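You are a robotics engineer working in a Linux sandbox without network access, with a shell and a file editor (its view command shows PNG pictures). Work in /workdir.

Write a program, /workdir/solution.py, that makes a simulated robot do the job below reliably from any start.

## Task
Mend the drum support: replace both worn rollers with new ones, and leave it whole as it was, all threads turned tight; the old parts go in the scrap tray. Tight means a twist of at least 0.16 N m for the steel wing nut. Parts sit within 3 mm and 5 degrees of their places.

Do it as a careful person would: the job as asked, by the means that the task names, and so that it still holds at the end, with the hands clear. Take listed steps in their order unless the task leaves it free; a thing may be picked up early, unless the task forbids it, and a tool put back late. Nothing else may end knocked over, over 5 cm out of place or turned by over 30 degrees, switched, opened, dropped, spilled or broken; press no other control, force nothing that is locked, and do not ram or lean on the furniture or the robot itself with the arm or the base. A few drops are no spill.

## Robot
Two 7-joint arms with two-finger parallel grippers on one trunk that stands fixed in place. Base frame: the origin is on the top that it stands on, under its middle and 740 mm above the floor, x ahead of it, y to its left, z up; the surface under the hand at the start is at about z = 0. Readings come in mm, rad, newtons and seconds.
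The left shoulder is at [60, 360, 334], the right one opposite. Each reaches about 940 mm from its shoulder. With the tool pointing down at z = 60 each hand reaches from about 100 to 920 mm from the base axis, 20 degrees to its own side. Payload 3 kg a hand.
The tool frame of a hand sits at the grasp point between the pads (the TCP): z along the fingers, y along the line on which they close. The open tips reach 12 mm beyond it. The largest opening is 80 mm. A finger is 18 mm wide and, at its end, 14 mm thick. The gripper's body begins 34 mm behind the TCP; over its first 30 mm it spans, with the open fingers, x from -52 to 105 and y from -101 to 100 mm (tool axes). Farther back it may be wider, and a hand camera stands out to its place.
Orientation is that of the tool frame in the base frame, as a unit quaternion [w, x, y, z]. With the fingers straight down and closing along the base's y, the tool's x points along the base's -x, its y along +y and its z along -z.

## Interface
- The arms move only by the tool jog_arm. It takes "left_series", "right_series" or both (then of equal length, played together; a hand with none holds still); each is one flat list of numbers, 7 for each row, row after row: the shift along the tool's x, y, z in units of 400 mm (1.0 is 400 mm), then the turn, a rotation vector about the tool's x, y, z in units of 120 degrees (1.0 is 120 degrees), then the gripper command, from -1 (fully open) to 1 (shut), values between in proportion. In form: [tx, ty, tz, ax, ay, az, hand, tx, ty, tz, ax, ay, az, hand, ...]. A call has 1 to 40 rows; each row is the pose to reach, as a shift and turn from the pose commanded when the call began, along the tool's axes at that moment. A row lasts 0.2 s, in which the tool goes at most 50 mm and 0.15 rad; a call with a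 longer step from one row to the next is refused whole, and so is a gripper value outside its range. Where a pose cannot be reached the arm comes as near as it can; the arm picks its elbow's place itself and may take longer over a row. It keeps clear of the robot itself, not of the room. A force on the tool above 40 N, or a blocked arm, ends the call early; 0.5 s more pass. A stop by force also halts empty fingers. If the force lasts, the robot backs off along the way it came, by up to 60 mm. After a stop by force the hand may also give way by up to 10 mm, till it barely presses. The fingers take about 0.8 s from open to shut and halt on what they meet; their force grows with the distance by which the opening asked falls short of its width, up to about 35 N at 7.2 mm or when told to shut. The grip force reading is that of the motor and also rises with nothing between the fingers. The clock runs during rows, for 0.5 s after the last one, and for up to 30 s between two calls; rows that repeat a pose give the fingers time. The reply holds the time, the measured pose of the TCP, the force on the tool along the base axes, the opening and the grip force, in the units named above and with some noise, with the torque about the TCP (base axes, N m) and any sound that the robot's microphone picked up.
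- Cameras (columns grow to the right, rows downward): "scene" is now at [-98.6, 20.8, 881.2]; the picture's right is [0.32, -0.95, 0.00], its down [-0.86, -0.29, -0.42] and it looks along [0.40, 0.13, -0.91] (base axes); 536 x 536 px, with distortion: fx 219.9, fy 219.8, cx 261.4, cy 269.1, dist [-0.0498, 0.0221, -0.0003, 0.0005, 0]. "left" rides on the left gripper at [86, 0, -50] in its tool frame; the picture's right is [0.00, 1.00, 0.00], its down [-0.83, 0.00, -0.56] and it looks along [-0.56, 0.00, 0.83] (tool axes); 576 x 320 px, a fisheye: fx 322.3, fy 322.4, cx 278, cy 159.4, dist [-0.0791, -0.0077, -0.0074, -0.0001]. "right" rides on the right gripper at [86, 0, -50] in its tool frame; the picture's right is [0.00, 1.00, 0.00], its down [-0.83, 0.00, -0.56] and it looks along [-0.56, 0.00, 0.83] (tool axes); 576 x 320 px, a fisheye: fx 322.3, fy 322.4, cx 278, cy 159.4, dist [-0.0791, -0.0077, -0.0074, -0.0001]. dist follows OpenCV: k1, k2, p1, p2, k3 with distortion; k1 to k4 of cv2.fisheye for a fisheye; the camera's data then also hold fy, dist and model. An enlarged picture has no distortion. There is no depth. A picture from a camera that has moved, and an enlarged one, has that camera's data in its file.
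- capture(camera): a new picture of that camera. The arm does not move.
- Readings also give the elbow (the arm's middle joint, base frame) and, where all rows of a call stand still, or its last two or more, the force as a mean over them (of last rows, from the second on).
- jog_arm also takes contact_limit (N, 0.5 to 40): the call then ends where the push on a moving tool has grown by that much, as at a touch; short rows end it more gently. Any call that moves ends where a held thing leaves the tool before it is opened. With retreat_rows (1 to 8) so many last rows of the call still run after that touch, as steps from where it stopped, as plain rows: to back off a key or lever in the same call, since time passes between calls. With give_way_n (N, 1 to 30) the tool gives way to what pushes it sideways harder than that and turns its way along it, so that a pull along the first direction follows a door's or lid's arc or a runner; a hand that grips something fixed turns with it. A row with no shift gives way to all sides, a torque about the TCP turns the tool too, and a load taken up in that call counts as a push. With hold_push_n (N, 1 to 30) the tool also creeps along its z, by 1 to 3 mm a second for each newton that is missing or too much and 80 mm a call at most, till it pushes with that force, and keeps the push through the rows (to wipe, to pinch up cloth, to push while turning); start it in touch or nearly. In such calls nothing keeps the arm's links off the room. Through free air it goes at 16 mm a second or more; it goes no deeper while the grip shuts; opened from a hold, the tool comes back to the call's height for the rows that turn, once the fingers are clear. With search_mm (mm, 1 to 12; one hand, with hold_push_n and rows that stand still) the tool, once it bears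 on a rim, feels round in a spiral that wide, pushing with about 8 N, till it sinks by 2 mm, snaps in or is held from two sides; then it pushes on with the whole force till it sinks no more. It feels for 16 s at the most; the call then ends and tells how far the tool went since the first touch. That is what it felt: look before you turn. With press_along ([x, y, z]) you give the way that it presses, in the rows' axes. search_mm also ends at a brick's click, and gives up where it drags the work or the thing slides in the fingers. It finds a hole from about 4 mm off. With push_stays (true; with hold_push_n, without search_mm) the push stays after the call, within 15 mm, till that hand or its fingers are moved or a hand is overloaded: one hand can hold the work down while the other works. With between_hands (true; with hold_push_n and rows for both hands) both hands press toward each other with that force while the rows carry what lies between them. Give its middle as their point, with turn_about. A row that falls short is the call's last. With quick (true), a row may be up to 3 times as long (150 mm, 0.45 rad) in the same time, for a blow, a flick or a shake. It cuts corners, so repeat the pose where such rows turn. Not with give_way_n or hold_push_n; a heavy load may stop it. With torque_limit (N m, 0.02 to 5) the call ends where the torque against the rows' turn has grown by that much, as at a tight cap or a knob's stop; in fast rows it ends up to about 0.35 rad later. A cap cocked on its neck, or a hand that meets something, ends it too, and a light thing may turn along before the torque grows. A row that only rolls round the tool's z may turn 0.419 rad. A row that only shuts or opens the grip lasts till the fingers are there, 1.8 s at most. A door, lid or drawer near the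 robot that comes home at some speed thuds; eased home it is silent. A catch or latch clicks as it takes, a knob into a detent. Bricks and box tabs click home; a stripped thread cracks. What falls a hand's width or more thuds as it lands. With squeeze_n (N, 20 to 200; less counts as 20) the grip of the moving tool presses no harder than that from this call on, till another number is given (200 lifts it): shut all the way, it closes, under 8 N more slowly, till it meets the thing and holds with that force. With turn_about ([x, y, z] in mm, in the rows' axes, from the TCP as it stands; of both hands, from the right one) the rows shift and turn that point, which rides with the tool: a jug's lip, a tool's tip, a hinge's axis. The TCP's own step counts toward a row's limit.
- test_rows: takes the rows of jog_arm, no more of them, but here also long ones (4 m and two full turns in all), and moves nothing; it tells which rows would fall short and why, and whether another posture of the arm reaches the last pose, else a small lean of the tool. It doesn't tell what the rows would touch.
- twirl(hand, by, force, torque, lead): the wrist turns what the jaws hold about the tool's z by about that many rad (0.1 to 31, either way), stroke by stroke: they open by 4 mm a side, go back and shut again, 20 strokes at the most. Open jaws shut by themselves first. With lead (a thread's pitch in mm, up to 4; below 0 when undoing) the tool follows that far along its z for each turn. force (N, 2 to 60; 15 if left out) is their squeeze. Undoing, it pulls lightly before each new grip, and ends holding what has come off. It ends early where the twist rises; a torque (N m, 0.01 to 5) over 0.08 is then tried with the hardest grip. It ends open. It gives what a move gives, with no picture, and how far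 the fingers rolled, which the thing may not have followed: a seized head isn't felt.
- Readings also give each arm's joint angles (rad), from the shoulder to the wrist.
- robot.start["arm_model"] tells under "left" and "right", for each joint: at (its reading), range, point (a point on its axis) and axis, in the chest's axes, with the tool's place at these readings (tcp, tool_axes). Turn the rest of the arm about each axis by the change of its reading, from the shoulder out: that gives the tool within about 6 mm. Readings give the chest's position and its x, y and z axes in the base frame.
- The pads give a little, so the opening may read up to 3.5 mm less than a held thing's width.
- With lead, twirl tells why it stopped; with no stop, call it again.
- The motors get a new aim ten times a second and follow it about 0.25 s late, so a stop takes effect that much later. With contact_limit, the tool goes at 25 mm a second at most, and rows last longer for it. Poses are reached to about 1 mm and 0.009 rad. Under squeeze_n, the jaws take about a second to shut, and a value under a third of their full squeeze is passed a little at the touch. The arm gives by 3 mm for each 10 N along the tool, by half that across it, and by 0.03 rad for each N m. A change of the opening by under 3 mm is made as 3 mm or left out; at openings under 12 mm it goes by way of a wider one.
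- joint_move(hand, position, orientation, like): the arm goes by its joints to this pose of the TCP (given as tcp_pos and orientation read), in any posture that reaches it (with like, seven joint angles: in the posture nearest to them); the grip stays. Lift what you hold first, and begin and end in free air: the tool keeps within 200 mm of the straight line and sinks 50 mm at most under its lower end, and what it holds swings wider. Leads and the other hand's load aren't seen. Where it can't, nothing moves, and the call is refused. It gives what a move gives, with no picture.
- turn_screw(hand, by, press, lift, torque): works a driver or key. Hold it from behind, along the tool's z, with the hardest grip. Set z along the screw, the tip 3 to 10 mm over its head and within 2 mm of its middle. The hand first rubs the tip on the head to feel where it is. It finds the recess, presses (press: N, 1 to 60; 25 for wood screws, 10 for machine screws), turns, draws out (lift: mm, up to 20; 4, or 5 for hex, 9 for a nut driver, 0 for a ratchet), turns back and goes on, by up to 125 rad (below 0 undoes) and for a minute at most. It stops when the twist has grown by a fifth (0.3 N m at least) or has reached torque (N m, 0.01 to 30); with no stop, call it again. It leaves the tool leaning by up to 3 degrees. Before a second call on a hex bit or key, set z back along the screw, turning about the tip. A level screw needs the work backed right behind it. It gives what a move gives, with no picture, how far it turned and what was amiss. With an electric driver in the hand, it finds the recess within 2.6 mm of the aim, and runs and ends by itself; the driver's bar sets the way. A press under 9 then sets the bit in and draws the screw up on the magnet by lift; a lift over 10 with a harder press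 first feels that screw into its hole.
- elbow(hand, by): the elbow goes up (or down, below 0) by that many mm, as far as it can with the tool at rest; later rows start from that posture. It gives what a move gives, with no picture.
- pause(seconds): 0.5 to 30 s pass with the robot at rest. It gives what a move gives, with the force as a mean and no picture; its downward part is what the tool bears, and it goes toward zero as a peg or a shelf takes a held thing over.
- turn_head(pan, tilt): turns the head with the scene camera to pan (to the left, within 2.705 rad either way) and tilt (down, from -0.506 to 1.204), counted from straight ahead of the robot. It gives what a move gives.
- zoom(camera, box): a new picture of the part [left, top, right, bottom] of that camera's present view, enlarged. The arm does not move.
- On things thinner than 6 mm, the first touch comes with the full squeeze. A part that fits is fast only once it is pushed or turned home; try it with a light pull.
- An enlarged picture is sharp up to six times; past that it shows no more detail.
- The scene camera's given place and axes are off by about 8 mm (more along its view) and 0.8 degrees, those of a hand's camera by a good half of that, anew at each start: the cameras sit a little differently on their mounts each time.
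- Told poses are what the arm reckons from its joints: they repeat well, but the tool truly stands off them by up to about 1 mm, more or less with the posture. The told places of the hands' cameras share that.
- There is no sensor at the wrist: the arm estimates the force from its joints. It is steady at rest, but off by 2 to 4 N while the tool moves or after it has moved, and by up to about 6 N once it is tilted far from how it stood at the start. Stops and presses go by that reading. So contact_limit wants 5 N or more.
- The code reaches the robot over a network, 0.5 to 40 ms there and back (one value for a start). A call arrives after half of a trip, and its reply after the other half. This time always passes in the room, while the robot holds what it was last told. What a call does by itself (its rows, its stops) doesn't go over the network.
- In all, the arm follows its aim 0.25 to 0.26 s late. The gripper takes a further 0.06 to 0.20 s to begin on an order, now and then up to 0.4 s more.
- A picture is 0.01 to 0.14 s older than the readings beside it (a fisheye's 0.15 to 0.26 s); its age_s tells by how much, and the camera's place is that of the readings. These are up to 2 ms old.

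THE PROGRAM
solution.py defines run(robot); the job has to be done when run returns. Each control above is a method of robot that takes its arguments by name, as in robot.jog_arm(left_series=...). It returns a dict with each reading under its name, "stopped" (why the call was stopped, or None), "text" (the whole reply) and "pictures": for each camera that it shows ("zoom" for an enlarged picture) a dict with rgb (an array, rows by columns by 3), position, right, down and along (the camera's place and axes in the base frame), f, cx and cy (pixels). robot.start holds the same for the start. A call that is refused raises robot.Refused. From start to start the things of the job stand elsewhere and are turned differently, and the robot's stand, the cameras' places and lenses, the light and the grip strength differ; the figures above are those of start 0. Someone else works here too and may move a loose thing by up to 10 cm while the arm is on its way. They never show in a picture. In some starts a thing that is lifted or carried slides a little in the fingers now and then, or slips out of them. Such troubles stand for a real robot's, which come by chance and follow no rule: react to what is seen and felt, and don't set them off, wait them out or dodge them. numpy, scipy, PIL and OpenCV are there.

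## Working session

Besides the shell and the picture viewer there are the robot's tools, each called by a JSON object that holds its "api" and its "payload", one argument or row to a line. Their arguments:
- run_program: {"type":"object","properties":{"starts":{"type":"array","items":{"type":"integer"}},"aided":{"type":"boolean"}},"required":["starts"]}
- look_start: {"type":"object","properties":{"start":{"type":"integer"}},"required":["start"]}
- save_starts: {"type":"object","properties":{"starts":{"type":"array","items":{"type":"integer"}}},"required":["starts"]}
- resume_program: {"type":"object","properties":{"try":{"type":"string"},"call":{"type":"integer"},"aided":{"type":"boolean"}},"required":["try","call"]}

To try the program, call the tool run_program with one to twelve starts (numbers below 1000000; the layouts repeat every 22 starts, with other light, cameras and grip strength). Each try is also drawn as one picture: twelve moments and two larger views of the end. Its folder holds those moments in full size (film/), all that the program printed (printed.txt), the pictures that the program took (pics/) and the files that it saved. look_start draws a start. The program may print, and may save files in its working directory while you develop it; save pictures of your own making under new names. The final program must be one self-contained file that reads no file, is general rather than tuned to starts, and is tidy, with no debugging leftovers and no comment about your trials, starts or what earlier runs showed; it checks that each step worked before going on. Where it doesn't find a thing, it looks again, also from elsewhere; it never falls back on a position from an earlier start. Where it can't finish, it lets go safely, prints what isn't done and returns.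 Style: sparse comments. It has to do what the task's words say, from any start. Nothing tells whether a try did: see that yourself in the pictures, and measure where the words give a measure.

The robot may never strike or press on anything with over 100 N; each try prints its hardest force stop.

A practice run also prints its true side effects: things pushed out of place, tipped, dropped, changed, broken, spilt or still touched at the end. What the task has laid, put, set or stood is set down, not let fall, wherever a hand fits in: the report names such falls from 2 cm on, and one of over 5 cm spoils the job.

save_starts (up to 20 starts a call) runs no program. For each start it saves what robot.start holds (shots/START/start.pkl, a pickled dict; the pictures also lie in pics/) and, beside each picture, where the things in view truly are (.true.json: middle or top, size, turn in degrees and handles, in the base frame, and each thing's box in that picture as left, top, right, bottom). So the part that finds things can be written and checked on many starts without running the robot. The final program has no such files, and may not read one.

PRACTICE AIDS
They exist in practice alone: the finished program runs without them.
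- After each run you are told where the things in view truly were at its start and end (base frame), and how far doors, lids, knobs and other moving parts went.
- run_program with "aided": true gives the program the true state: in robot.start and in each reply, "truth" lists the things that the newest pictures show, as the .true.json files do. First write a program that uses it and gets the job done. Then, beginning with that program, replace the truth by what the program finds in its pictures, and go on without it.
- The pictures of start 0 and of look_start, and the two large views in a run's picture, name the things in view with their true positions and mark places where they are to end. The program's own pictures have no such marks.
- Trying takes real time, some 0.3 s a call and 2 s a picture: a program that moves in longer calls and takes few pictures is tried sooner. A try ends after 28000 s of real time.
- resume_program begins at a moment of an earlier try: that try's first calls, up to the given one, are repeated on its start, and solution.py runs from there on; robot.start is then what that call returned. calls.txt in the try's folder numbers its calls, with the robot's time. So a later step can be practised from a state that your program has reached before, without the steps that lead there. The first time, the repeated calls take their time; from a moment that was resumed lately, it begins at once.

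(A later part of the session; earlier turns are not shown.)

```bash
cd /workdir && cat src/b_plan.py src/c_view.py
```

```text
# ---------------------------------------------------------------- planning

class OutOfReach(Setback):
    """This arm has no clear way to the pose."""


class Room:
    """What is known of the table, and the ways for the arms among the things on it."""

    def __init__(self, arms):
        self.arms = arms
        self.support = self.tray = self.leaflet = None
        self.parts, self.trunk = [], trunk_solids()
        self.ground = np.zeros((0, 4))  # x, y, bare radius, distance from the table's edge
        self.random = np.random.default_rng(0)

    def other(self, arm):
        return self.arms[1 - self.arms.index(arm)]

    def mounted(self):
        return [part for part in self.parts if part.post is not None]

    def resting(self, ignore=()):
        """The parts that are at a known place."""
        return [part for part in self.parts if not (part.lost or part in ignore or part in [arm.load for arm in self.arms])]

    def solids(self, ignore=()):
        things = [*self.resting(ignore), self.tray, self.leaflet]
        return self.support.solids() + [thing.solid() for thing in things if thing and thing not in ignore]

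    def move_tray(self, tray):
        for part in self.parts:
            if self.tray.holds(part.centre):
                part.place = tray.centre + spin(wrap(tray.yaw - self.tray.yaw, PI)) @ (part.place - self.tray.centre)
        self.tray = tray

    def check(self, arm, poses, body, solids):
        """Joint room and least gap for each pose."""
        room, balls = arm.chain.solve(poses)
        gap = np.full(len(poses), -99.0)
        live = room > 0
        if live.any():
            points = poses[live, None, :3] + (body[live] if body.ndim == 3 else body) @ tool_axes(poses[live]).swapaxes(1, 2)
            # The arm swings its own elbow away from the trunk, so the links need less room there.
            gap[live] = np.min([clearance(solids + self.trunk, points), clearance(solids, balls[live], 68),
                                clearance(self.trunk, balls[live], 15)], 0)
        return room, gap

    def rank(self, arm, poses, opening, ignore=(), bonus=0.0):
        """The poses that the hand can come down to, best first. Their rows may have further columns."""
        solids = self.solids(ignore)
        room, gap = self.check(arm, poses, hand_points(opening, 9), solids)
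        score = np.broadcast_to(bonus, len(poses)) - 1.5 * np.abs(poses[:, 3] - arm.pose[3])
        keep = (room > 0.06) & (gap > 1.5)
        poses, room, gap, score = poses[keep], room[keep], gap[keep], score[keep]
        if not len(poses):
            return poses
        room_above, gap_above = self.check(arm, hover(poses), hand_points(np.max(opening), 25), solids)
        room = np.minimum(room, room_above)
        score = score + 3 * np.minimum(gap, 8) + 0.5 * np.minimum(gap, 30) + 0.3 * np.minimum(gap_above, 40)
        order = np.argsort(-score - 40 * np.minimum(room, 0.4))
        return poses[order][((room > 0.06) & (gap_above > 8))[order]]

    def way_gap(self, body, stops, ignore=()):
        """The least gap of points that ride with the tool, on the way through the stops."""
        poses = np.vstack([between(a, b, 6, 0.1) for a, b in zip(stops, stops[1:])])
        return clearance(self.solids(ignore), poses[:, None, :3] + body @ tool_axes(poses).swapaxes(1, 2)).min()

    def routes(self, arm, goal):
        """Clear ways from where the hand is to the goal, short ones first."""
        body = hand_points(arm.opening, 30)
        if arm.load:
            body = np.vstack([body, arm.load_points()])
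        solids = self.solids() + self.other(arm).solids()
        start = arm.pose
        room, gap = self.check(arm, np.array([start, goal]), body, solids)
        need = min(25.0, gap[room > 0].min(initial=99) - 3)

        def clear(*goals):
            stops = [start, *goals]
            poses = np.vstack([between(a, b, 25, 0.2) for a, b in zip(stops, stops[1:])])
            rooms, gaps = self.check(arm, poses, body, solids)
            tight = ~((rooms > 0.02) & (gaps > need))
            return not tight[0 if room[0] > 0.02 else min(3, len(poses) - 1):].any()

        if clear(goal):
            yield [goal]
        for spread in (0.5, 1.0, 2.0):
            vias = start + (goal - start) * self.random.random((150, 5))
            vias += self.random.normal(size=(150, 5)) * (110, 110, 70, 0.3, 0) * spread
            vias[:, 2] = np.clip(vias[:, 2], min(start[2], goal[2]), 560)
            rooms, gaps = self.check(arm, vias, body, solids)
            vias = vias[(rooms > 0.15) & (gaps > 35)]
            for via in sorted(vias, key=lambda via: stride(start, via, 1, 0.01) + stride(via, goal, 1, 0.01))[:25]:
                if clear(via, goal):
                    yield [via, goal]
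        for z in (330, 420):
            high = [at_height(start, max(z, start[2])), at_height(goal, max(z, goal[2])), goal]
            if clear(*high):
                yield high

    def travel(self, arm, poses, opening=None):
        """Bring the hand over the first of the poses that the robot can reach, and return that pose."""
        if arm.pose[2] < CRUISE - 3:
            arm.move(hover(arm.pose), step=20)
        arm.raise_elbow()
        tried = []
        for pose in poses:
            if len(tried) == 8:
                break
            if any(stride(pose, other, 15, 0.3) < 1 for other in tried):
                continue
            tried.append(pose)
            for _, goals in zip(range(2), self.routes(arm, hover(pose))):
                if arm.in_reach([*goals, pose]):
                    arm.parked = False
                    if not arm.move(*goals, opening=opening, rest=2):
                        raise Setback(f"the {arm.name} arm was stopped on its way: {arm.stopped}")
                    arm.trim()
                    return np.array(pose)
        raise OutOfReach(f"the {arm.name} arm finds no way to its next place")

    def park(self, arm):
        """Lift the hand out of the other's way and out of the head's sight."""
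        if arm.parked:
            return
        spots = self.ground[np.abs(flat_distance(self.ground, arm.chain.shoulder) - 385) < 25]
        apart = np.minimum(flat_distance(spots, self.support.centre), flat_distance(spots, self.other(arm).chain.shoulder))
        azimuth = arm.chain.azimuth(spots)
        order = np.argsort(-apart - 6 * np.minimum(spots[:, 3], 170) + 900 * np.maximum(np.abs(azimuth) - 1, 0))
        poses = np.column_stack([spots[:, :2], np.full(len(spots), 500), azimuth, np.zeros(len(spots))])
        self.travel(arm, poses[order])
        arm.parked = True

    def engage(self, arm):
        self.park(self.other(arm))

    def bare_spots(self, outline, arms):
        """Places on the table that these arms reach and where the outline has room, best first."""
        spots = self.ground[(self.ground[:, 2] > 30) & (self.ground[:, 3] > 90)]
        reach = {arm: np.abs(flat_distance(spots, arm.chain.shoulder) - 525) < 200 for arm in self.arms}
        wanted = np.all([reach[arm] for arm in arms], 0)
        shared = np.all(list(reach.values()), 0)[wanted]
        places = spots[wanted, :3] * (1, 1, 0)
        outlines = places[:, None] + outline
        space = clearance(self.solids() + self.trunk, outlines)
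        if self.leaflet:
            space = np.minimum(space, clearance([self.leaflet.solid()], outlines) - 40)
        score = 5 * np.minimum(space, 60) - flat_distance(places, self.support.centre) - 80 * shared
        chosen = []
        for i in np.argsort(-score):
            if space[i] > 22 and len(chosen) < 30 and all(flat_distance(places[i], place) > 40 for place in chosen):
                under = self.ground[flat_distance(outlines[i, :, None], self.ground).argmin(1)]
                if under[:, 2].min() > 0 and under[:, 3].min() > 45:
                    chosen.append(places[i])
        return chosen


def stances(place, kind, yaws=None):
    """Poses of the hand in which it holds a standing part of that kind with its foot at place."""
    yaws = np.arange(-5.0, 5.0, PI / 24) if yaws is None else np.array(yaws, float)
    points = place + UP * kind.grip + heading(yaws) * (2.0 if kind.lean else 0.0)
    return np.column_stack([points, yaws, np.full(len(yaws), kind.lean)])


def outlooks(point, height, ahead):
    """Poses in which the hand's camera sees the point, best from so far ahead; and how far each is off that."""
    yaw, back, side = grid(np.arange(-5.0, 5.0, PI / 8), [0, 25, 50], [-60, -30, 0, 30, 60]).T
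    places = at_height(point, height) - heading(yaw) * (ahead + back)[:, None] - heading(yaw + PI / 2) * side[:, None]
    return np.column_stack([places, yaw, 0 * yaw]), np.hypot(back, side)


def turns_of(yaws, period):
    """The yaws that equal one of those but for the period."""
    yaws = np.add.outer(wrap(np.array(yaws), period), period * np.arange(-3, 4)).ravel()
    return yaws[np.abs(yaws) < 5.2]


def righting(part, yaw, lean):
    """The lean that brings a held part nearest to upright, and the tilt that is then left."""
    turn = np.arctan2(-heading(yaw) @ part.crest, part.crest[2])
    if part.kind.round:
        turn = min(turn, turn - np.sign(turn) * PI, key=lambda turn: abs(lean + turn - np.clip(lean + turn, *LEANS)))
    end = np.clip(lean + turn, *LEANS)
    return end, abs(lean + turn - end)


def rough_grips(part):
    """Ways to take a part however it lies: rows of pose, opening and merit."""
    kind, axis, points = part.kind, part.crest, part.points()
    if kind is BAR:
        anchors = grid([0, -25, 25], [0], [15 if part.axes[2, 2] > 0.3 else 8])
        yaws = np.array([part.yaw])
    else:
        anchors = grid([0], [0], [6, 15] if kind is NUT else [kind.height / 2])
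        yaws = (part.yaw + FLAT if part.standing else math.atan2(axis[1], axis[0])) + np.arange(12) * PI / 12
    sweep = grid([-7, 0, 7], span(44, 1), [-4, 2, 9])
    solid, floor, rows = part.solid(), max(points[:, 2].min(), 0), []
    for yaw, lean in grid(wrap(np.concatenate([yaws, yaws + PI])), [LEANS[0], 0, 0.3, 0.6, LEANS[1]]):
        axes = tool_axes([0, 0, 0, yaw, lean])
        side = axes[:, 1]
        skew = abs(axis @ side)
        merit = -40 * righting(part, yaw, lean)[1] - 150 * min(skew, 0.3) - 200 * skew * (1 - skew) - 4 * abs(lean)
        if kind is NUT:
            merit -= 20 * max(abs(math.sin(2 * math.acos(min(abs(part.axes[:, 0] @ side), 1)))) - 0.7, 0)
        for anchor, depth in [(anchor, depth) for anchor in anchors for depth in (4, 8)]:
            tcp = part.place + part.axes @ anchor - depth * axes[:, 2]
            tcp[2] = max(tcp[2], floor + 2 + 12 * math.cos(lean) + 9 * abs(math.sin(lean)))
            inside = sweep[solid(tcp + sweep @ axes.T) < 0.3, 1]
            if len(inside) > 8:
                width = np.ptp(inside) + 1
                short = 0 if kind is BAR else np.ptp(points @ side) - width
                for spare in (18, 8):
                    rows += [(*(tcp + side * (inside.min() + inside.max()) / 2), each, lean, min(width + spare, 80),
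                              merit - 2 * min(short, 8) - 2 * depth - 0.1 * abs(anchor[0])) for each in turns_of([yaw], 2 * PI)]
    return np.array(rows).reshape(-1, 7)


# ---------------------------------------------------------------- pictures

class View:
    """A picture with its camera, and with the pose and opening of the hand that carried it."""

    def __init__(self, picture, tcp=np.zeros(3), tool=np.eye(3), opening=None):
        self.rgb = np.ascontiguousarray(picture["rgb"])
        self.position = np.array(picture["position"], float)
        self.axes = np.column_stack([picture["right"], picture["down"], picture["along"]])
        self.focus = np.array([picture["f"], picture.get("fy", picture["f"])])
        self.middle = np.array([picture["cx"], picture["cy"]])
        self.model, self.dist = picture.get("model"), picture.get("dist")
        self.tcp, self.tool = np.array(tcp), np.array(tool)
        self.hand = [] if opening is None else [placed(hand_solid(opening), tcp, tool)]
        self.cache = {}

    def corrected(self, error):
        """The same picture, with the camera shifted and turned along the tool's axes."""
        view = copy.copy(self)
        view.position = self.position + self.tool @ error[:3]
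        view.axes = rotation(self.tool @ error[3:]) @ self.axes
        return view

    def project(self, points):
        x, y, z = np.moveaxis((points - self.position) @ self.axes, -1, 0)
        k = self.dist
        if self.model == "fisheye":
            r = np.hypot(x, y) + 1e-9
            t = np.minimum(np.arctan2(r, z), 1.35)
            scale = t * (1 + t ** 2 * (k[0] + t ** 2 * (k[1] + t ** 2 * (k[2] + t ** 2 * k[3])))) / r
        else:
            scale = 1 / np.maximum(z, 1e-3)
            if self.model == "radial":
                r2 = np.minimum((x * x + y * y) * scale ** 2, 9)
                scale = scale * (1 + r2 * (k[0] + r2 * (k[1] + r2 * k[4])))
        return np.stack([x * scale, y * scale], -1) * self.focus + self.middle

    def shows(self, points, solids=(), start=3.0):
        """Which of the points are in the picture and not behind the hand or a solid."""
        pixels = self.project(points)
        seen = ((pixels > 3) & (pixels < np.array(self.rgb.shape[1::-1]) - 4)).all(-1)
        for solid in (*self.hand, *solids):
            near = points[seen]
            if len(near):
                far = min(np.linalg.norm(near[0] - self.position) - 45, 320)
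                probe = near[0] + unit(self.position - near[0]) * np.arange(0, far, 10)[:, None]
                steps = np.arange(start, far, 3.0)
                close = np.interp(steps, np.arange(0, far, 10), solid(probe)) < np.linalg.norm(near - near[0], axis=1).max() + 15
                if close.any():
                    seen[seen] = unblocked(solid, near, self.position, steps[close])
        return seen

    def scale(self, point):
        """Pixels to the mm at that point."""
        return self.focus[0] / np.linalg.norm(point - self.position)

    def toward(self, point, radius, pitch):
        """A small plain view aimed at the point, with pitch mm to a pixel; and the places that its pixels show."""
        along = unit(point - self.position)
        right = unit(np.cross(self.axes[:, 1], along))
        down, marks = np.cross(along, right), span(radius, pitch)
        plane = point + marks[:, None, None] * down + marks[:, None] * right
        smooth = cv2.GaussianBlur(self.rgb, (0, 0), max(0.1, 0.4 * pitch * self.scale(point)))
        rgb = cv2.remap(smooth, self.project(plane).astype(np.float32), None, cv2.INTER_LINEAR, borderMode=cv2.BORDER_REPLICATE)
        return View(dict(rgb=rgb, position=self.position, right=right, down=down, along=along, cx=len(marks) // 2,
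                         cy=len(marks) // 2, f=np.linalg.norm(point - self.position) / pitch)), plane

    def normals(self, points, tangents):
        """Pixels of edge points, and the directions across the edges there."""
        pixels = self.project(points)
        return pixels, unit(self.project(points + 0.1 * tangents) - pixels)[..., ::-1] * (1, -1)

    def gradients(self, blur):
        """The colour structure tensor, scaled so that a step reads as the square of its log contrast."""
        blur = 0.7 * 1.5 ** max(0, round(math.log(blur / 0.7, 1.5)))
        if blur not in self.cache:
            image = cv2.GaussianBlur(np.log(self.rgb.astype(np.float32) + 12), (0, 0), blur)
            gy, gx = np.gradient(image * np.float32(2.5 * math.hypot(blur, 0.8)), axis=(0, 1))
            self.cache[blur] = np.dstack([gx * gx, gx * gy, gy * gy]).reshape(*image.shape, 3).mean(-1)
        return self.cache[blur]


def sample(image, pixels):
    flat = pixels.reshape(-1, 2).astype(np.float32)
    values = cv2.remap(image, np.resize(flat, (len(flat) // 1024 + 1, 1024, 2)), None, cv2.INTER_LINEAR)
    return values.reshape(-1, *image.shape[2:])[:len(flat)].reshape(pixels.shape[:-1] + image.shape[2:])


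def edge_response(tensor, normals):
    """The contrast across edges with these normals, and from 0 to 1 how much each looks like an edge."""
    x, y = normals[..., 0], normals[..., 1]
    across = np.maximum(tensor[..., 0] * x * x + 2 * tensor[..., 1] * x * y + tensor[..., 2] * y * y, 0)
    along = np.maximum(tensor[..., 0] + tensor[..., 2] - across, 0)
    return np.sqrt(across), across / (across + 5 * along + 0.08 ** 2)


# ---------------------------------------------------------------- laying shapes on the edges in pictures

def edge_maps(view, point, radius, pitch, solids):
    """A small view toward the point, and for eight directions how near each of its pixels is to such an edge."""
    small, plane = view.toward(point, radius, pitch)
    tensor = small.gradients(0.7)
    pixels = grid(*[np.arange(len(plane))] * 2)[:, ::-1].reshape(*plane.shape[:2], 2)
    seen = view.shows(plane[::3, ::3].reshape(-1, 3), solids, start=16).reshape(plane[::3, ::3].shape[:2])
    seen = cv2.resize(seen.astype(np.uint8), plane.shape[:2], interpolation=cv2.INTER_NEAREST) > 0
    maps = []
    for normal in heading(np.arange(8) * PI / 8)[:, :2]:
        size, sure = edge_response(tensor, normal)
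        size = size.astype(np.float32)
        ridge = (size >= sample(size, pixels + normal)) & (size >= sample(size, pixels - normal))
        near = cv2.GaussianBlur(cv2.dilate((sure * ridge).astype(np.float32), np.ones((3, 3))), (0, 0), 0.9)
        maps.append(np.where(seen, near - 0.5 * cv2.GaussianBlur(near, (0, 0), 5), 0.2))
    return small, np.array(maps, np.float32)


def search(views, shape, turns, centre, shifts, pitch, solids=()):
    """How well the shape matches with each of the turns and its middle at each of the shifts from centre."""
    scores = np.zeros((len(turns), len(shifts)))
    rows = np.vstack([shifts.T, np.ones(len(shifts))]).astype(np.float32)
    for view in views:
        small, maps = edge_maps(view, centre, 1.15 * shape.radius + np.linalg.norm(shifts, axis=1).max(), pitch, solids)
        points, seen = shape.edges((view.position - centre) @ turns + shape.middle)
        points = centre + (points - shape.middle) @ turns.swapaxes(1, 2)
        pixels, normals = small.normals(points, shape.tangents @ turns.swapaxes(1, 2))
        layers = np.round(np.arctan2(normals[..., 1], normals[..., 0]) * 8 / PI).astype(np.int32) % 8
        slopes = np.stack([small.project(points + step) - pixels for step in np.eye(3)] + [pixels + 0.5], -1).astype(np.float32)
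        side = maps.shape[1]
        for i in range(len(turns)):
            u, v = np.clip(slopes[i, seen[i]].swapaxes(0, 1) @ rows, 0, side - 1).astype(np.int32)
            scores[i] += maps.take((layers[i, seen[i], None] * side + v) * side + u).sum(0) / (seen[i].sum() + 10)
    return scores / len(views)


def seen_edges(view, shape, axes, place, solids):
    """The edge points of a shape that the view shows, and their tangents, in the shape's own frame."""
    points, seen = (value[0] for value in shape.edges((view.position - place)[None] @ axes))
    seen[seen] = view.shows(place + points[seen] @ axes.T, solids)
    return points[seen], shape.tangents[seen]


def nearest_edges(view, points, tangents, reach):
    """For each point: its pixel, its normal, how far along that the picture has an edge, and how surely."""
    pixels, normals = view.normals(points, tangents)
    length = max(reach * view.scale(points.mean(0)), 1.5)
    steps = np.linspace(-1, 1, 25)
    trail = pixels[:, None] + normals[:, None] * length * steps[:, None]
    size, sure = edge_response(sample(view.gradients(length / 7), trail), normals[:, None])
    before, here, after = size[:, :-2], size[:, 1:-1], size[:, 2:]
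    sure = sure[:, 1:-1] * ((here >= before) & (here > after))
    best = np.arange(len(points)), (sure * here ** 0.3 * np.exp(-2 * steps[1:-1] ** 2)).argmax(1)
    peak = (after - before)[best] / np.maximum(2 * (2 * here - before - after)[best], 1e-9)
    return pixels, normals, length * (steps[1:-1][best[1]] + np.clip(peak, -1, 1) / 12), sure[best]


def fit_edges(sightings, spread, reaches, solids=(), start=None):
    """Find the parameters that lay shapes on the edges in pictures, and a score from 0 to 1.

    sightings(parameters) lists (view, shape, axes, place); the parameters are 0, give or take spread.
    """
    spread = np.array(spread, float)
    found = np.zeros(len(spread)) if start is None else start
    for reach in reaches:
        nudged = [sightings(found + 0.001 * step) for step in np.diag(spread)]
        slopes, errors, weights = [], [], []
        for i, (view, shape, axes, place) in enumerate(sightings(found)):
            points, tangents = seen_edges(view, shape, axes, place, solids)
            if len(points) < 5:
                continue
            world = place + points @ axes.T
            pixels, normals, error, sure = nearest_edges(view, world, tangents @ axes.T, reach)
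            moved = np.array([other.project(at + points @ turned.T) for other, _, turned, at in (each[i] for each in nudged)])
            slopes.append(((moved - pixels) * normals).sum(-1).T / 0.001 / view.scale(world.mean(0)))
            errors.append(error / view.scale(world.mean(0)))
            weights.append(sure)
        if not slopes:
            return found, 0.0
        slopes, errors, weights = np.vstack(slopes), np.concatenate(errors), np.concatenate(weights)
        step = np.zeros(len(spread))
        for tolerance in (0.8, 0.5, 0.3, 0.2):
            weighted = slopes.T * weights / ((errors - slopes @ step) ** 2 + (tolerance * reach) ** 2) / 4
            step = np.linalg.solve(weighted @ slopes + np.eye(len(step)), weighted @ errors - found / spread)
        found = found + step * spread
    miss = (errors - slopes @ step) / (0.5 * reaches[-1])
    return found, float((weights * np.exp(-miss ** 2)).sum() / (len(miss) + 20))


def match(views, shape, turns, centre, shifts, spread, solids=(), pitch=1.0, tries=3, frame=np.eye(3), finest=1.0):
    """Search for a shape and refine the best matches. A list of (score, axes, place), best first.

    spread is the play of its middle and of its turn along the frame's axes.
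    """
    scores = search(views, shape, turns, centre, shifts, pitch, solids)
    results = []
    for _ in range(tries):
        i, j = np.unravel_index(scores.argmax(), scores.shape)
        alike = np.linalg.norm(turns - turns[i], axis=(1, 2)) < 0.55
        scores[np.ix_(alike, np.linalg.norm(shifts - shifts[j], axis=1) < 5 * pitch)] = -1

        def sightings(change):
            axes = rotation(frame @ change[3:]) @ turns[i]
            place = centre + shifts[j] + frame @ change[:3] - axes @ shape.middle
            return [(view, shape, axes, place) for view in views]
        change, score = fit_edges(sightings, spread, np.geomspace(3 * pitch, finest, 5), solids)
        results.append((score, *sightings(change)[0][2:]))
        if scores.max() < 0:
            break
    return sorted(results, key=lambda result: -result[0])


def calibrate(sights, support):
    """From views of the support's ends, each (view, post): where it stands, the camera's error, and a score."""
    stack = stack_shape()
    spread = np.array([20, 20, 0.05, 6, 6, 6, 0.008, 0.008, 0.008])

    def sightings(found):
        true = Support(support.centre[:2] + found[:2], support.yaw + found[2])
        return [(view.corrected(found[3:]), stack, spin(true.yaw + PI * (1 - post)), true.post(post)) for view, post in sights]

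    def apparent(view, axes, place):
        return (place + stack.middle - view.position) @ view.axes
    seen = []
    for view, _, axes, place in sightings(np.zeros(9)):
        shifts = grid(span(30, 2.5), span(30, 2.5), [0]) + grid([0], [0], span(12, 6))[:, None] @ view.axes.T
        turns = spin(span(0.1, 0.05)) @ axes
        _, axes, place = match([view], stack, turns, place + stack.middle, shifts.reshape(-1, 3), [5, 5, 5, 0.01, 0.01, 0.05], pitch=1.3)[0]
        seen.append(apparent(view, axes, place))

    def misses(found):
        now = [apparent(view, axes, place) for view, _, axes, place in sightings(found)]
        return np.concatenate([((np.array(now) - seen) * (1, 1, 0.5)).ravel(), found / spread])
    first = least_squares(misses, np.zeros(9), loss="soft_l1", x_scale=spread).x
    found, score = fit_edges(sightings, spread, (2.5, 2, 1.5, 1.2, 1.2), start=first)
    return Support(support.centre[:2] + found[:2], support.yaw + found[2]), found[3:], score


def any_turns(kind):
    """Turns that cover every way in which a small part can lie."""
    count = 130
    z = 1 - (np.arange(count) + 0.5) / count * (1 if kind.round else 2)
    angles = np.column_stack([np.arange(count) * 2.39996, np.arccos(z), np.zeros(count)])
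    turns = Rotation.from_euler("ZYZ", angles).as_matrix()
    return turns if kind.round else (turns[:, None] @ spin(np.arange(9) * PI / 9)).reshape(-1, 3, 3)
```

```bash
cd /workdir && cat src/c_tint.py dev/trace.py
```

```text
# ---------------------------------------------------------------- finding things by their colours

# Bounds on log red/green, log blue/green and log green, each counted from the table's own.
TINTS = dict(table=[(-0.1, 0.075), (-0.12, 0.11), (-9, 9)], brown=[(0.19, 0.48), (-0.25, 0.09), (-1.3, 0.25)],
             brass=[(0.03, 0.6), (-9, -0.3), (-9, 9)], black=[(0.03, 0.3), (0.0, 0.4), (-9, -0.65)],
             cream=[(0.08, 0.24), (0.02, 0.2), (0.0, 9)], blue=[(-9, 0.03), (0.3, 9), (-9, 9)],
             red=[(0.5, 9), (-9, 9), (-9, 9)], steel=[(0.03, 0.22), (0.09, 0.33), (-0.9, 9)],
             paper=[(0.06, 0.26), (0.05, 0.3), (-0.25, 9)])


def chroma(rgb):
    red, green, blue = np.moveaxis(np.log(cv2.GaussianBlur(rgb.astype(np.float32), (0, 0), 0.8) + 4), -1, 0)
    return np.dstack([red - green, blue - green, green])


def table_colour(rgb):
    """The chroma of the green table top, if the picture shows enough of it."""
    colours = chroma(rgb).reshape(-1, 3)
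    green = ((colours > (-0.4, -9, 3.5)) & (colours < (-0.02, -0.1, 9))).all(1)
    return np.median(colours[green], 0) if green.mean() > 0.02 else None


def tint(view, name):
    """From 0 to 1, how much each pixel has that tint; with a leading minus, how much it lacks it."""
    if name not in view.cache:
        if name[0] == "-":
            view.cache[name] = 1 - tint(view, name[1:])
        else:
            colours, (low, high) = chroma(view.rgb) - view.table, np.transpose(TINTS[name])
            margin = (np.minimum(colours - low, high - colours) / (0.05, 0.06, 0.2)).min(-1)
            view.cache[name] = np.clip(0.5 + margin, 0, 1).astype(np.float32)
    return view.cache[name]


def tint_at(views, name, points):
    return np.max([sample(tint(view, name), view.project(points)) for view in views], 0)


def rate(views, swatches, places, yaws):
    """How well swatches, each a tint and its points, fit at each of the places with each of the yaws."""
    turns = spin(yaws).swapaxes(1, 2)
    return np.mean([tint_at(views, name, places[:, None, None] + points @ turns).mean(-1) for name, points in swatches], 0)


def locate(views, swatches, places, yaws):
    """The best fit of the swatches near any of the places and yaws: score, place and yaw."""
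    yaws = np.array(yaws, float)
    if len(places) > 1500:
        places = places[np.argsort(-rate(views, swatches[:1], places, yaws[:1])[:, 0])[:1500]]
    for pitch in (4, 2, 1, 0):
        scores = rate(views, swatches, places, yaws)
        weights = np.exp((scores - scores.max()) / 0.004) if pitch < 2 else scores == scores.max()
        i, j = np.unravel_index(scores.argmax(), scores.shape)
        weights = weights * (flat_distance(places, places[i]) < 15)[:, None] * (np.abs(yaws - yaws[j]) < 0.2)
        place, yaw = np.average(places, 0, weights.sum(1)), np.average(yaws, 0, weights.sum(0))
        places = place + grid(span(3, 1), span(3, 1), [0]) * pitch
        yaws = yaw + span(3 if len(yaws) > 1 else 0, 1) * pitch * 0.008
    return scores.max(), place, yaw


def ring(radius, z, count=12):
    return heading(np.arange(count) * 2 * PI / count) * radius + UP * z


def outline(x, y, z):
    return np.vstack([grid(np.linspace(-x, x, 9)[1:-1], [-y, y], [z]), grid([-x, x], np.linspace(-y, y, 7)[1:-1], [z])])


SUPPORT_SWATCHES = [
    ("blue", grid([-6, 6], [0], [88])), ("blue", grid(np.linspace(-70, 70, 8), [-8, 8], [81])),
    ("-blue", grid(np.linspace(-70, 70, 8), [-21, 21], [81])), ("red", ring(6, 56, 4) + (0, 45, 0)),
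    ("brown", np.vstack([ring(22, 50)[[2, 3, 4, 8, 9, 10]] + (x, 0, 0) for x in (-HALF_SPAN, HALF_SPAN)])),
    ("-table", outline(124, 49, PLATE_TOP) + (0, 17, 0)), ("table", outline(138, 63, 10) + (0, 17, 0))]
TRAY_SWATCHES = [("red", ring(25, 20, 6)), ("red", outline(83, 53, Tray.RIM)), ("-red", outline(93, 63, Tray.RIM))]
ROLLER_SWATCHES = [("black", ring(25, 22)), ("cream", ring(11, 29)), ("table", ring(40, 15))]
LEAFLET_SWATCHES = [
    ("-table", ring(5, 5, 3)), ("paper", on_sheet(np.linspace(-190, 190, 9), [6])),
    ("paper", on_sheet([-203, 203], np.linspace(15, 285, 6))), ("table", on_sheet(np.linspace(-190, 190, 9), [0]) - (0, 10, 0)),
    ("table", on_sheet([-222, 222], np.linspace(0, 120, 5))), ("paper", on_sheet(np.linspace(-150, 150, 4), [60, 130, 200, 280]))]


def table_top(views):
    """Rows of x, y, bare radius and distance from the table's edge, for places on the table."""
    xs, ys = np.arange(-200, 900, 4.0), np.arange(-800, 800, 4.0)
    plane = grid(xs, ys, [0]).reshape(len(xs), len(ys), 3)
    bare = (cv2.GaussianBlur(tint_at(views, "table", plane), (0, 0), 1) > 0.5).astype(np.uint8)
    count, labels, sizes, _ = cv2.connectedComponentsWithStats(cv2.morphologyEx(bare, cv2.MORPH_OPEN, np.ones((5, 5))))
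    if count < 2:
        raise Trouble("the table is not to be seen")
    bare = (labels == 1 + sizes[1:, 4].argmax()).astype(np.uint8)
    hull = cv2.fillConvexPoly(np.zeros_like(bare), cv2.convexHull(cv2.findNonZero(bare)), 1)
    hull[[0, -1]] = hull[:, [0, -1]] = 0
    rooms = [4 * cv2.distanceTransform(mask, cv2.DIST_L2, 5) for mask in (bare, hull)]
    ground = np.dstack([plane[..., :2], *rooms])[::4, ::4].reshape(-1, 4)
    return ground[ground[:, 3] > 0]


def evidence(view, kind, known):
    """Where the picture has the tint of that kind, leaving out the known things, each given by its points."""
    image = tint(view, kind.tint).copy()
    if kind.tint == "steel":
        xx, xy, yy = np.moveaxis(cv2.GaussianBlur(view.gradients(0.7), (0, 0), 4), -1, 0)
        corners = np.sqrt(np.maximum((xx + yy) / 2 - np.hypot((xx - yy) / 2, xy), 0))
        image *= corners / (corners + 0.05)
    for points in known:
        if ((points - view.position) @ view.axes[:, 2]).min() > 20:
            hull = cv2.convexHull(view.project(points).clip(-2000, 2000).round().astype(np.int32))
            cv2.fillConvexPoly(image, hull, 0)
            cv2.polylines(image, [hull], True, 0, 4)
    return image


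def tinted(views, kind, axes, place, solids):
    """The share of a part in that pose that shows the tint of its kind."""
    points = place + kind.shape.core() @ axes.T
    values = np.concatenate([sample(tint(view, kind.tint), view.project(points))[view.shows(points, solids)] for view in views])
    return values.sum() / (len(values) + 1)


def suspects(views, kind, places, known, solids):
    """Of the places, those where the views show something of that kind's tint; likeliest first."""
    size = 2.5 if kind.lean else 1.0
    probes = np.vstack([np.eye(3), -np.eye(3), np.zeros(3)]) * (4, 4, 3) * size
    votes = np.array([sample(evidence(view, kind, known), view.project(places[:, None] + probes)).mean(1) for view in views])
    total, found = votes.sum(0), []
    while len(found) < 60 and total.max() > 0.1:
        i = total.argmax()
        total[np.linalg.norm(places - places[i], axis=1) < 14 * size] = 0
        seen = np.array([view.shows(places[i, None], solids, start=14)[0] for view in views])
        found.append((np.sqrt(votes[seen, i]).sum() / (seen.sum() + 0.7) + 0.1 * (places[i, 2] < 24), i))
    return [(score, places[i]) for score, i in sorted(found, reverse=True) if score > 0.3]


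def lie_of_bar(views, start, known):
    """The middle, yaw and pitch of the line near start along which the views show the tie bar's blue."""
    images = [cv2.GaussianBlur(evidence(view, BAR, known), (0, 0), 5 * view.scale(start)) - 0.3 for view in views]
    random = np.random.default_rng(0)
    best, spread = np.array([*start, 0, 0]), np.array([60, 60, 25, 2, 0.3])
    for _ in range(14):
        guesses = best + spread * random.normal(size=(4000, 5))
        along = heading(guesses[:, 3]) * np.cos(guesses[:, 4:]) + UP * np.sin(guesses[:, 4:])
        points = guesses[:, None, :3] + along[:, None] * np.linspace(-108, 108, 19)[:, None]
        scores = sum(sample(image, view.project(points)) for view, image in zip(views, images)).sum(1)
        guesses = guesses[np.argsort(np.maximum(-points[..., 2].min(1), 0) - scores)[:40]]
        best, misses = guesses[0], guesses - guesses[0]
        misses[:, 3] = wrap(misses[:, 3], PI)
        spread = 1.3 * np.sqrt((misses ** 2).mean(0))
    return best[:3], best[3], best[4]


# ================================================================ practice tracing
import json, pickle, time as _time
LOG, _STATE = [], {}
NAMES = {"wing nut": "steel wing nut", "tie bar": "tie bar", "sleeve": "spacer sleeve", "worn roller": "worn roller", "new roller": "new roller"}
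_log = open('trace.txt', 'w')
def say(*a):
    print(*a, file=_log, flush=True)
def R(x, n=1):
    return np.round(np.asarray(x, float), n).tolist()

class Spy:
    def __init__(self, robot):
        self._r, self.start, self.Refused, self.n, self.truth, self.pics = robot, robot.start, robot.Refused, 0, {}, 0
    def __getattr__(self, name):
        f = getattr(self._r, name)
        def call(**k):
            self.n += 1
            try:
                r = f(**k)
            except self.Refused as e:
                say('  REFUSED', self.n, name, e); raise
            if r.get('truth'): self.truth = r['truth']
            elif r.get('pictures'): self.truth = []
            if r.get('stopped') and not ("on the row's line" in r['stopped']): say('  stop', self.n, r['stopped'][:150])
            if name == 'test_rows' and 'fall short' in r['text']: say('  test', self.n, r['text'][:160])
            if 'search_mm' in k: say('  search', self.n, r['text'][:170].replace('\n', ' '))
            if 'torque_limit' in k and r.get('stopped'): say('  torque', r['left_wrist_torque'], r['right_wrist_torque'])
            return r
        return call

def truth_of(kind, near):
    T = [t for t in (SPY.truth or []) if t['name'] == NAMES[kind.name] and 'centre' in t]
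    return min(T, key=lambda t: np.linalg.norm(np.array(t['centre']) - near), default=None)

def versus(part):
    t = truth_of(part.kind, part.centre)
    own = f"{R(part.centre)} tilt {math.degrees(math.acos(min(1, part.axes[2, 2]))):.0f}"
    return own + (f" err {R(part.centre - t['centre'])} true tilt {t['tilt']}" if t else '')

def wrap_method(cls, name, after):
    f = cls.__dict__[name]; static = isinstance(f, staticmethod); f = f.__func__ if static else f
    def g(*a, **k):
        r = f(*a, **k); after(r, *a, **k); return r
    setattr(cls, name, staticmethod(g) if static else g)

def wrap_function(name, after):
    f = globals()[name]
    def g(*a, **k):
        r = f(*a, **k); after(r, *a, **k); return r
    globals()[name] = g

def _view(r, self, picture, arm):
    if 'SPY' in globals() and hasattr(self, 'first'):
        LOG.append(dict(n=SPY.n, arm=arm and arm.name, tcp=arm and arm.tcp.tolist(), axes=arm and arm.axes.tolist(), width=arm and arm.width, error=self.errors.get(arm, np.zeros(6)).tolist(), truth=SPY.truth))
        json.dump(LOG, open('log.json', 'w'))
wrap_method(Cameras, 'view', _view)
wrap_function('locate', lambda r, views, sw, *a: say('  locate', sw[0][0], round(r[0], 2), R(r[1][:2], 0), round(math.degrees(r[2]))))
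wrap_function('calibrate', lambda r, *a: say('  calibrate', SPY.n, R(r[0].centre), R(r[1][:3]), R(np.degrees(r[1][3:]), 2), round(r[2], 2)))
wrap_function('match', lambda r, *a, **k: _STATE.update(score=round(r[0][0], 2)))
wrap_function('tinted', lambda r, *a, **k: _STATE.update(tint=round(float(r), 2)))
wrap_function('fit_edges', lambda r, *a, **k: _STATE.update(edges=round(r[1], 2)))
wrap_method(Eyes, 'gauge', lambda r, s, arm: say('  nut yaws', R(np.degrees(wrap(np.array(r) - arm.support.yaw, PI)))))
wrap_method(Eyes, 'fit_tray', lambda r, s, *a: say('  tray', SPY.n, r, _STATE.get('score'), R(s.room.tray.centre[:2]), round(math.degrees(s.room.tray.yaw), 1)))
wrap_method(Eyes, 'spot', lambda r, s, arm, part, play: say('  spot', SPY.n, r, _STATE['score'], _STATE['tint'], versus(part)))
wrap_method(Eyes, 'held', lambda r, s, arm: say('  held', SPY.n, _STATE['score'], R((arm.load.place - arm.aim) @ spin(arm.pose[3]) + UP * arm.load.kind.grip), versus(arm.load)))
wrap_method(Eyes, 'is_bare', lambda r, *a: r or say('  NOT BARE', SPY.n))
wrap_method(Eyes, 'whole', lambda r, *a: say('  whole', SPY.n, r, _STATE['edges'], _STATE['tint']))
wrap_method(Eyes, 'examine', lambda r, s, views, part, c, play, pitch: say('  examine', SPY.n, len(views), R(c, 0), 'credit', round(r[0], 2), R(r[2] + r[1] @ part.kind.shape.middle, 0), 'tilt', round(math.degrees(math.acos(min(1, r[1][2, 2]))))))
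wrap_method(Eyes, 'inspect', lambda r, s, part, *a: say('  inspect', SPY.n, r, versus(part), 'post', part.post))
wrap_method(Hands, 'lower', lambda r, arm, z: say('  lower', SPY.n, round(r, 1)))
wrap_method(Hands, 'close_on', lambda r, arm, part, pose, *a: say('  closed', SPY.n, arm.name, R(pose, 2), arm.width))
wrap_method(Hands, 'screw_on', lambda r, s, arm, nut, post: say('  tight at', SPY.n, round(nut.place[2], 2)))
_print, _run = print, run
def print(*a, **k):
    if 'file' in k: return _print(*a, **k)
    say(SPY.n, *a)
    if a[0] != 'Next:': _print(SPY.n, *a)
def run(robot):
    global SPY
    SPY = Spy(robot)
    return (globals().get('experiment') or _run)(SPY)
```

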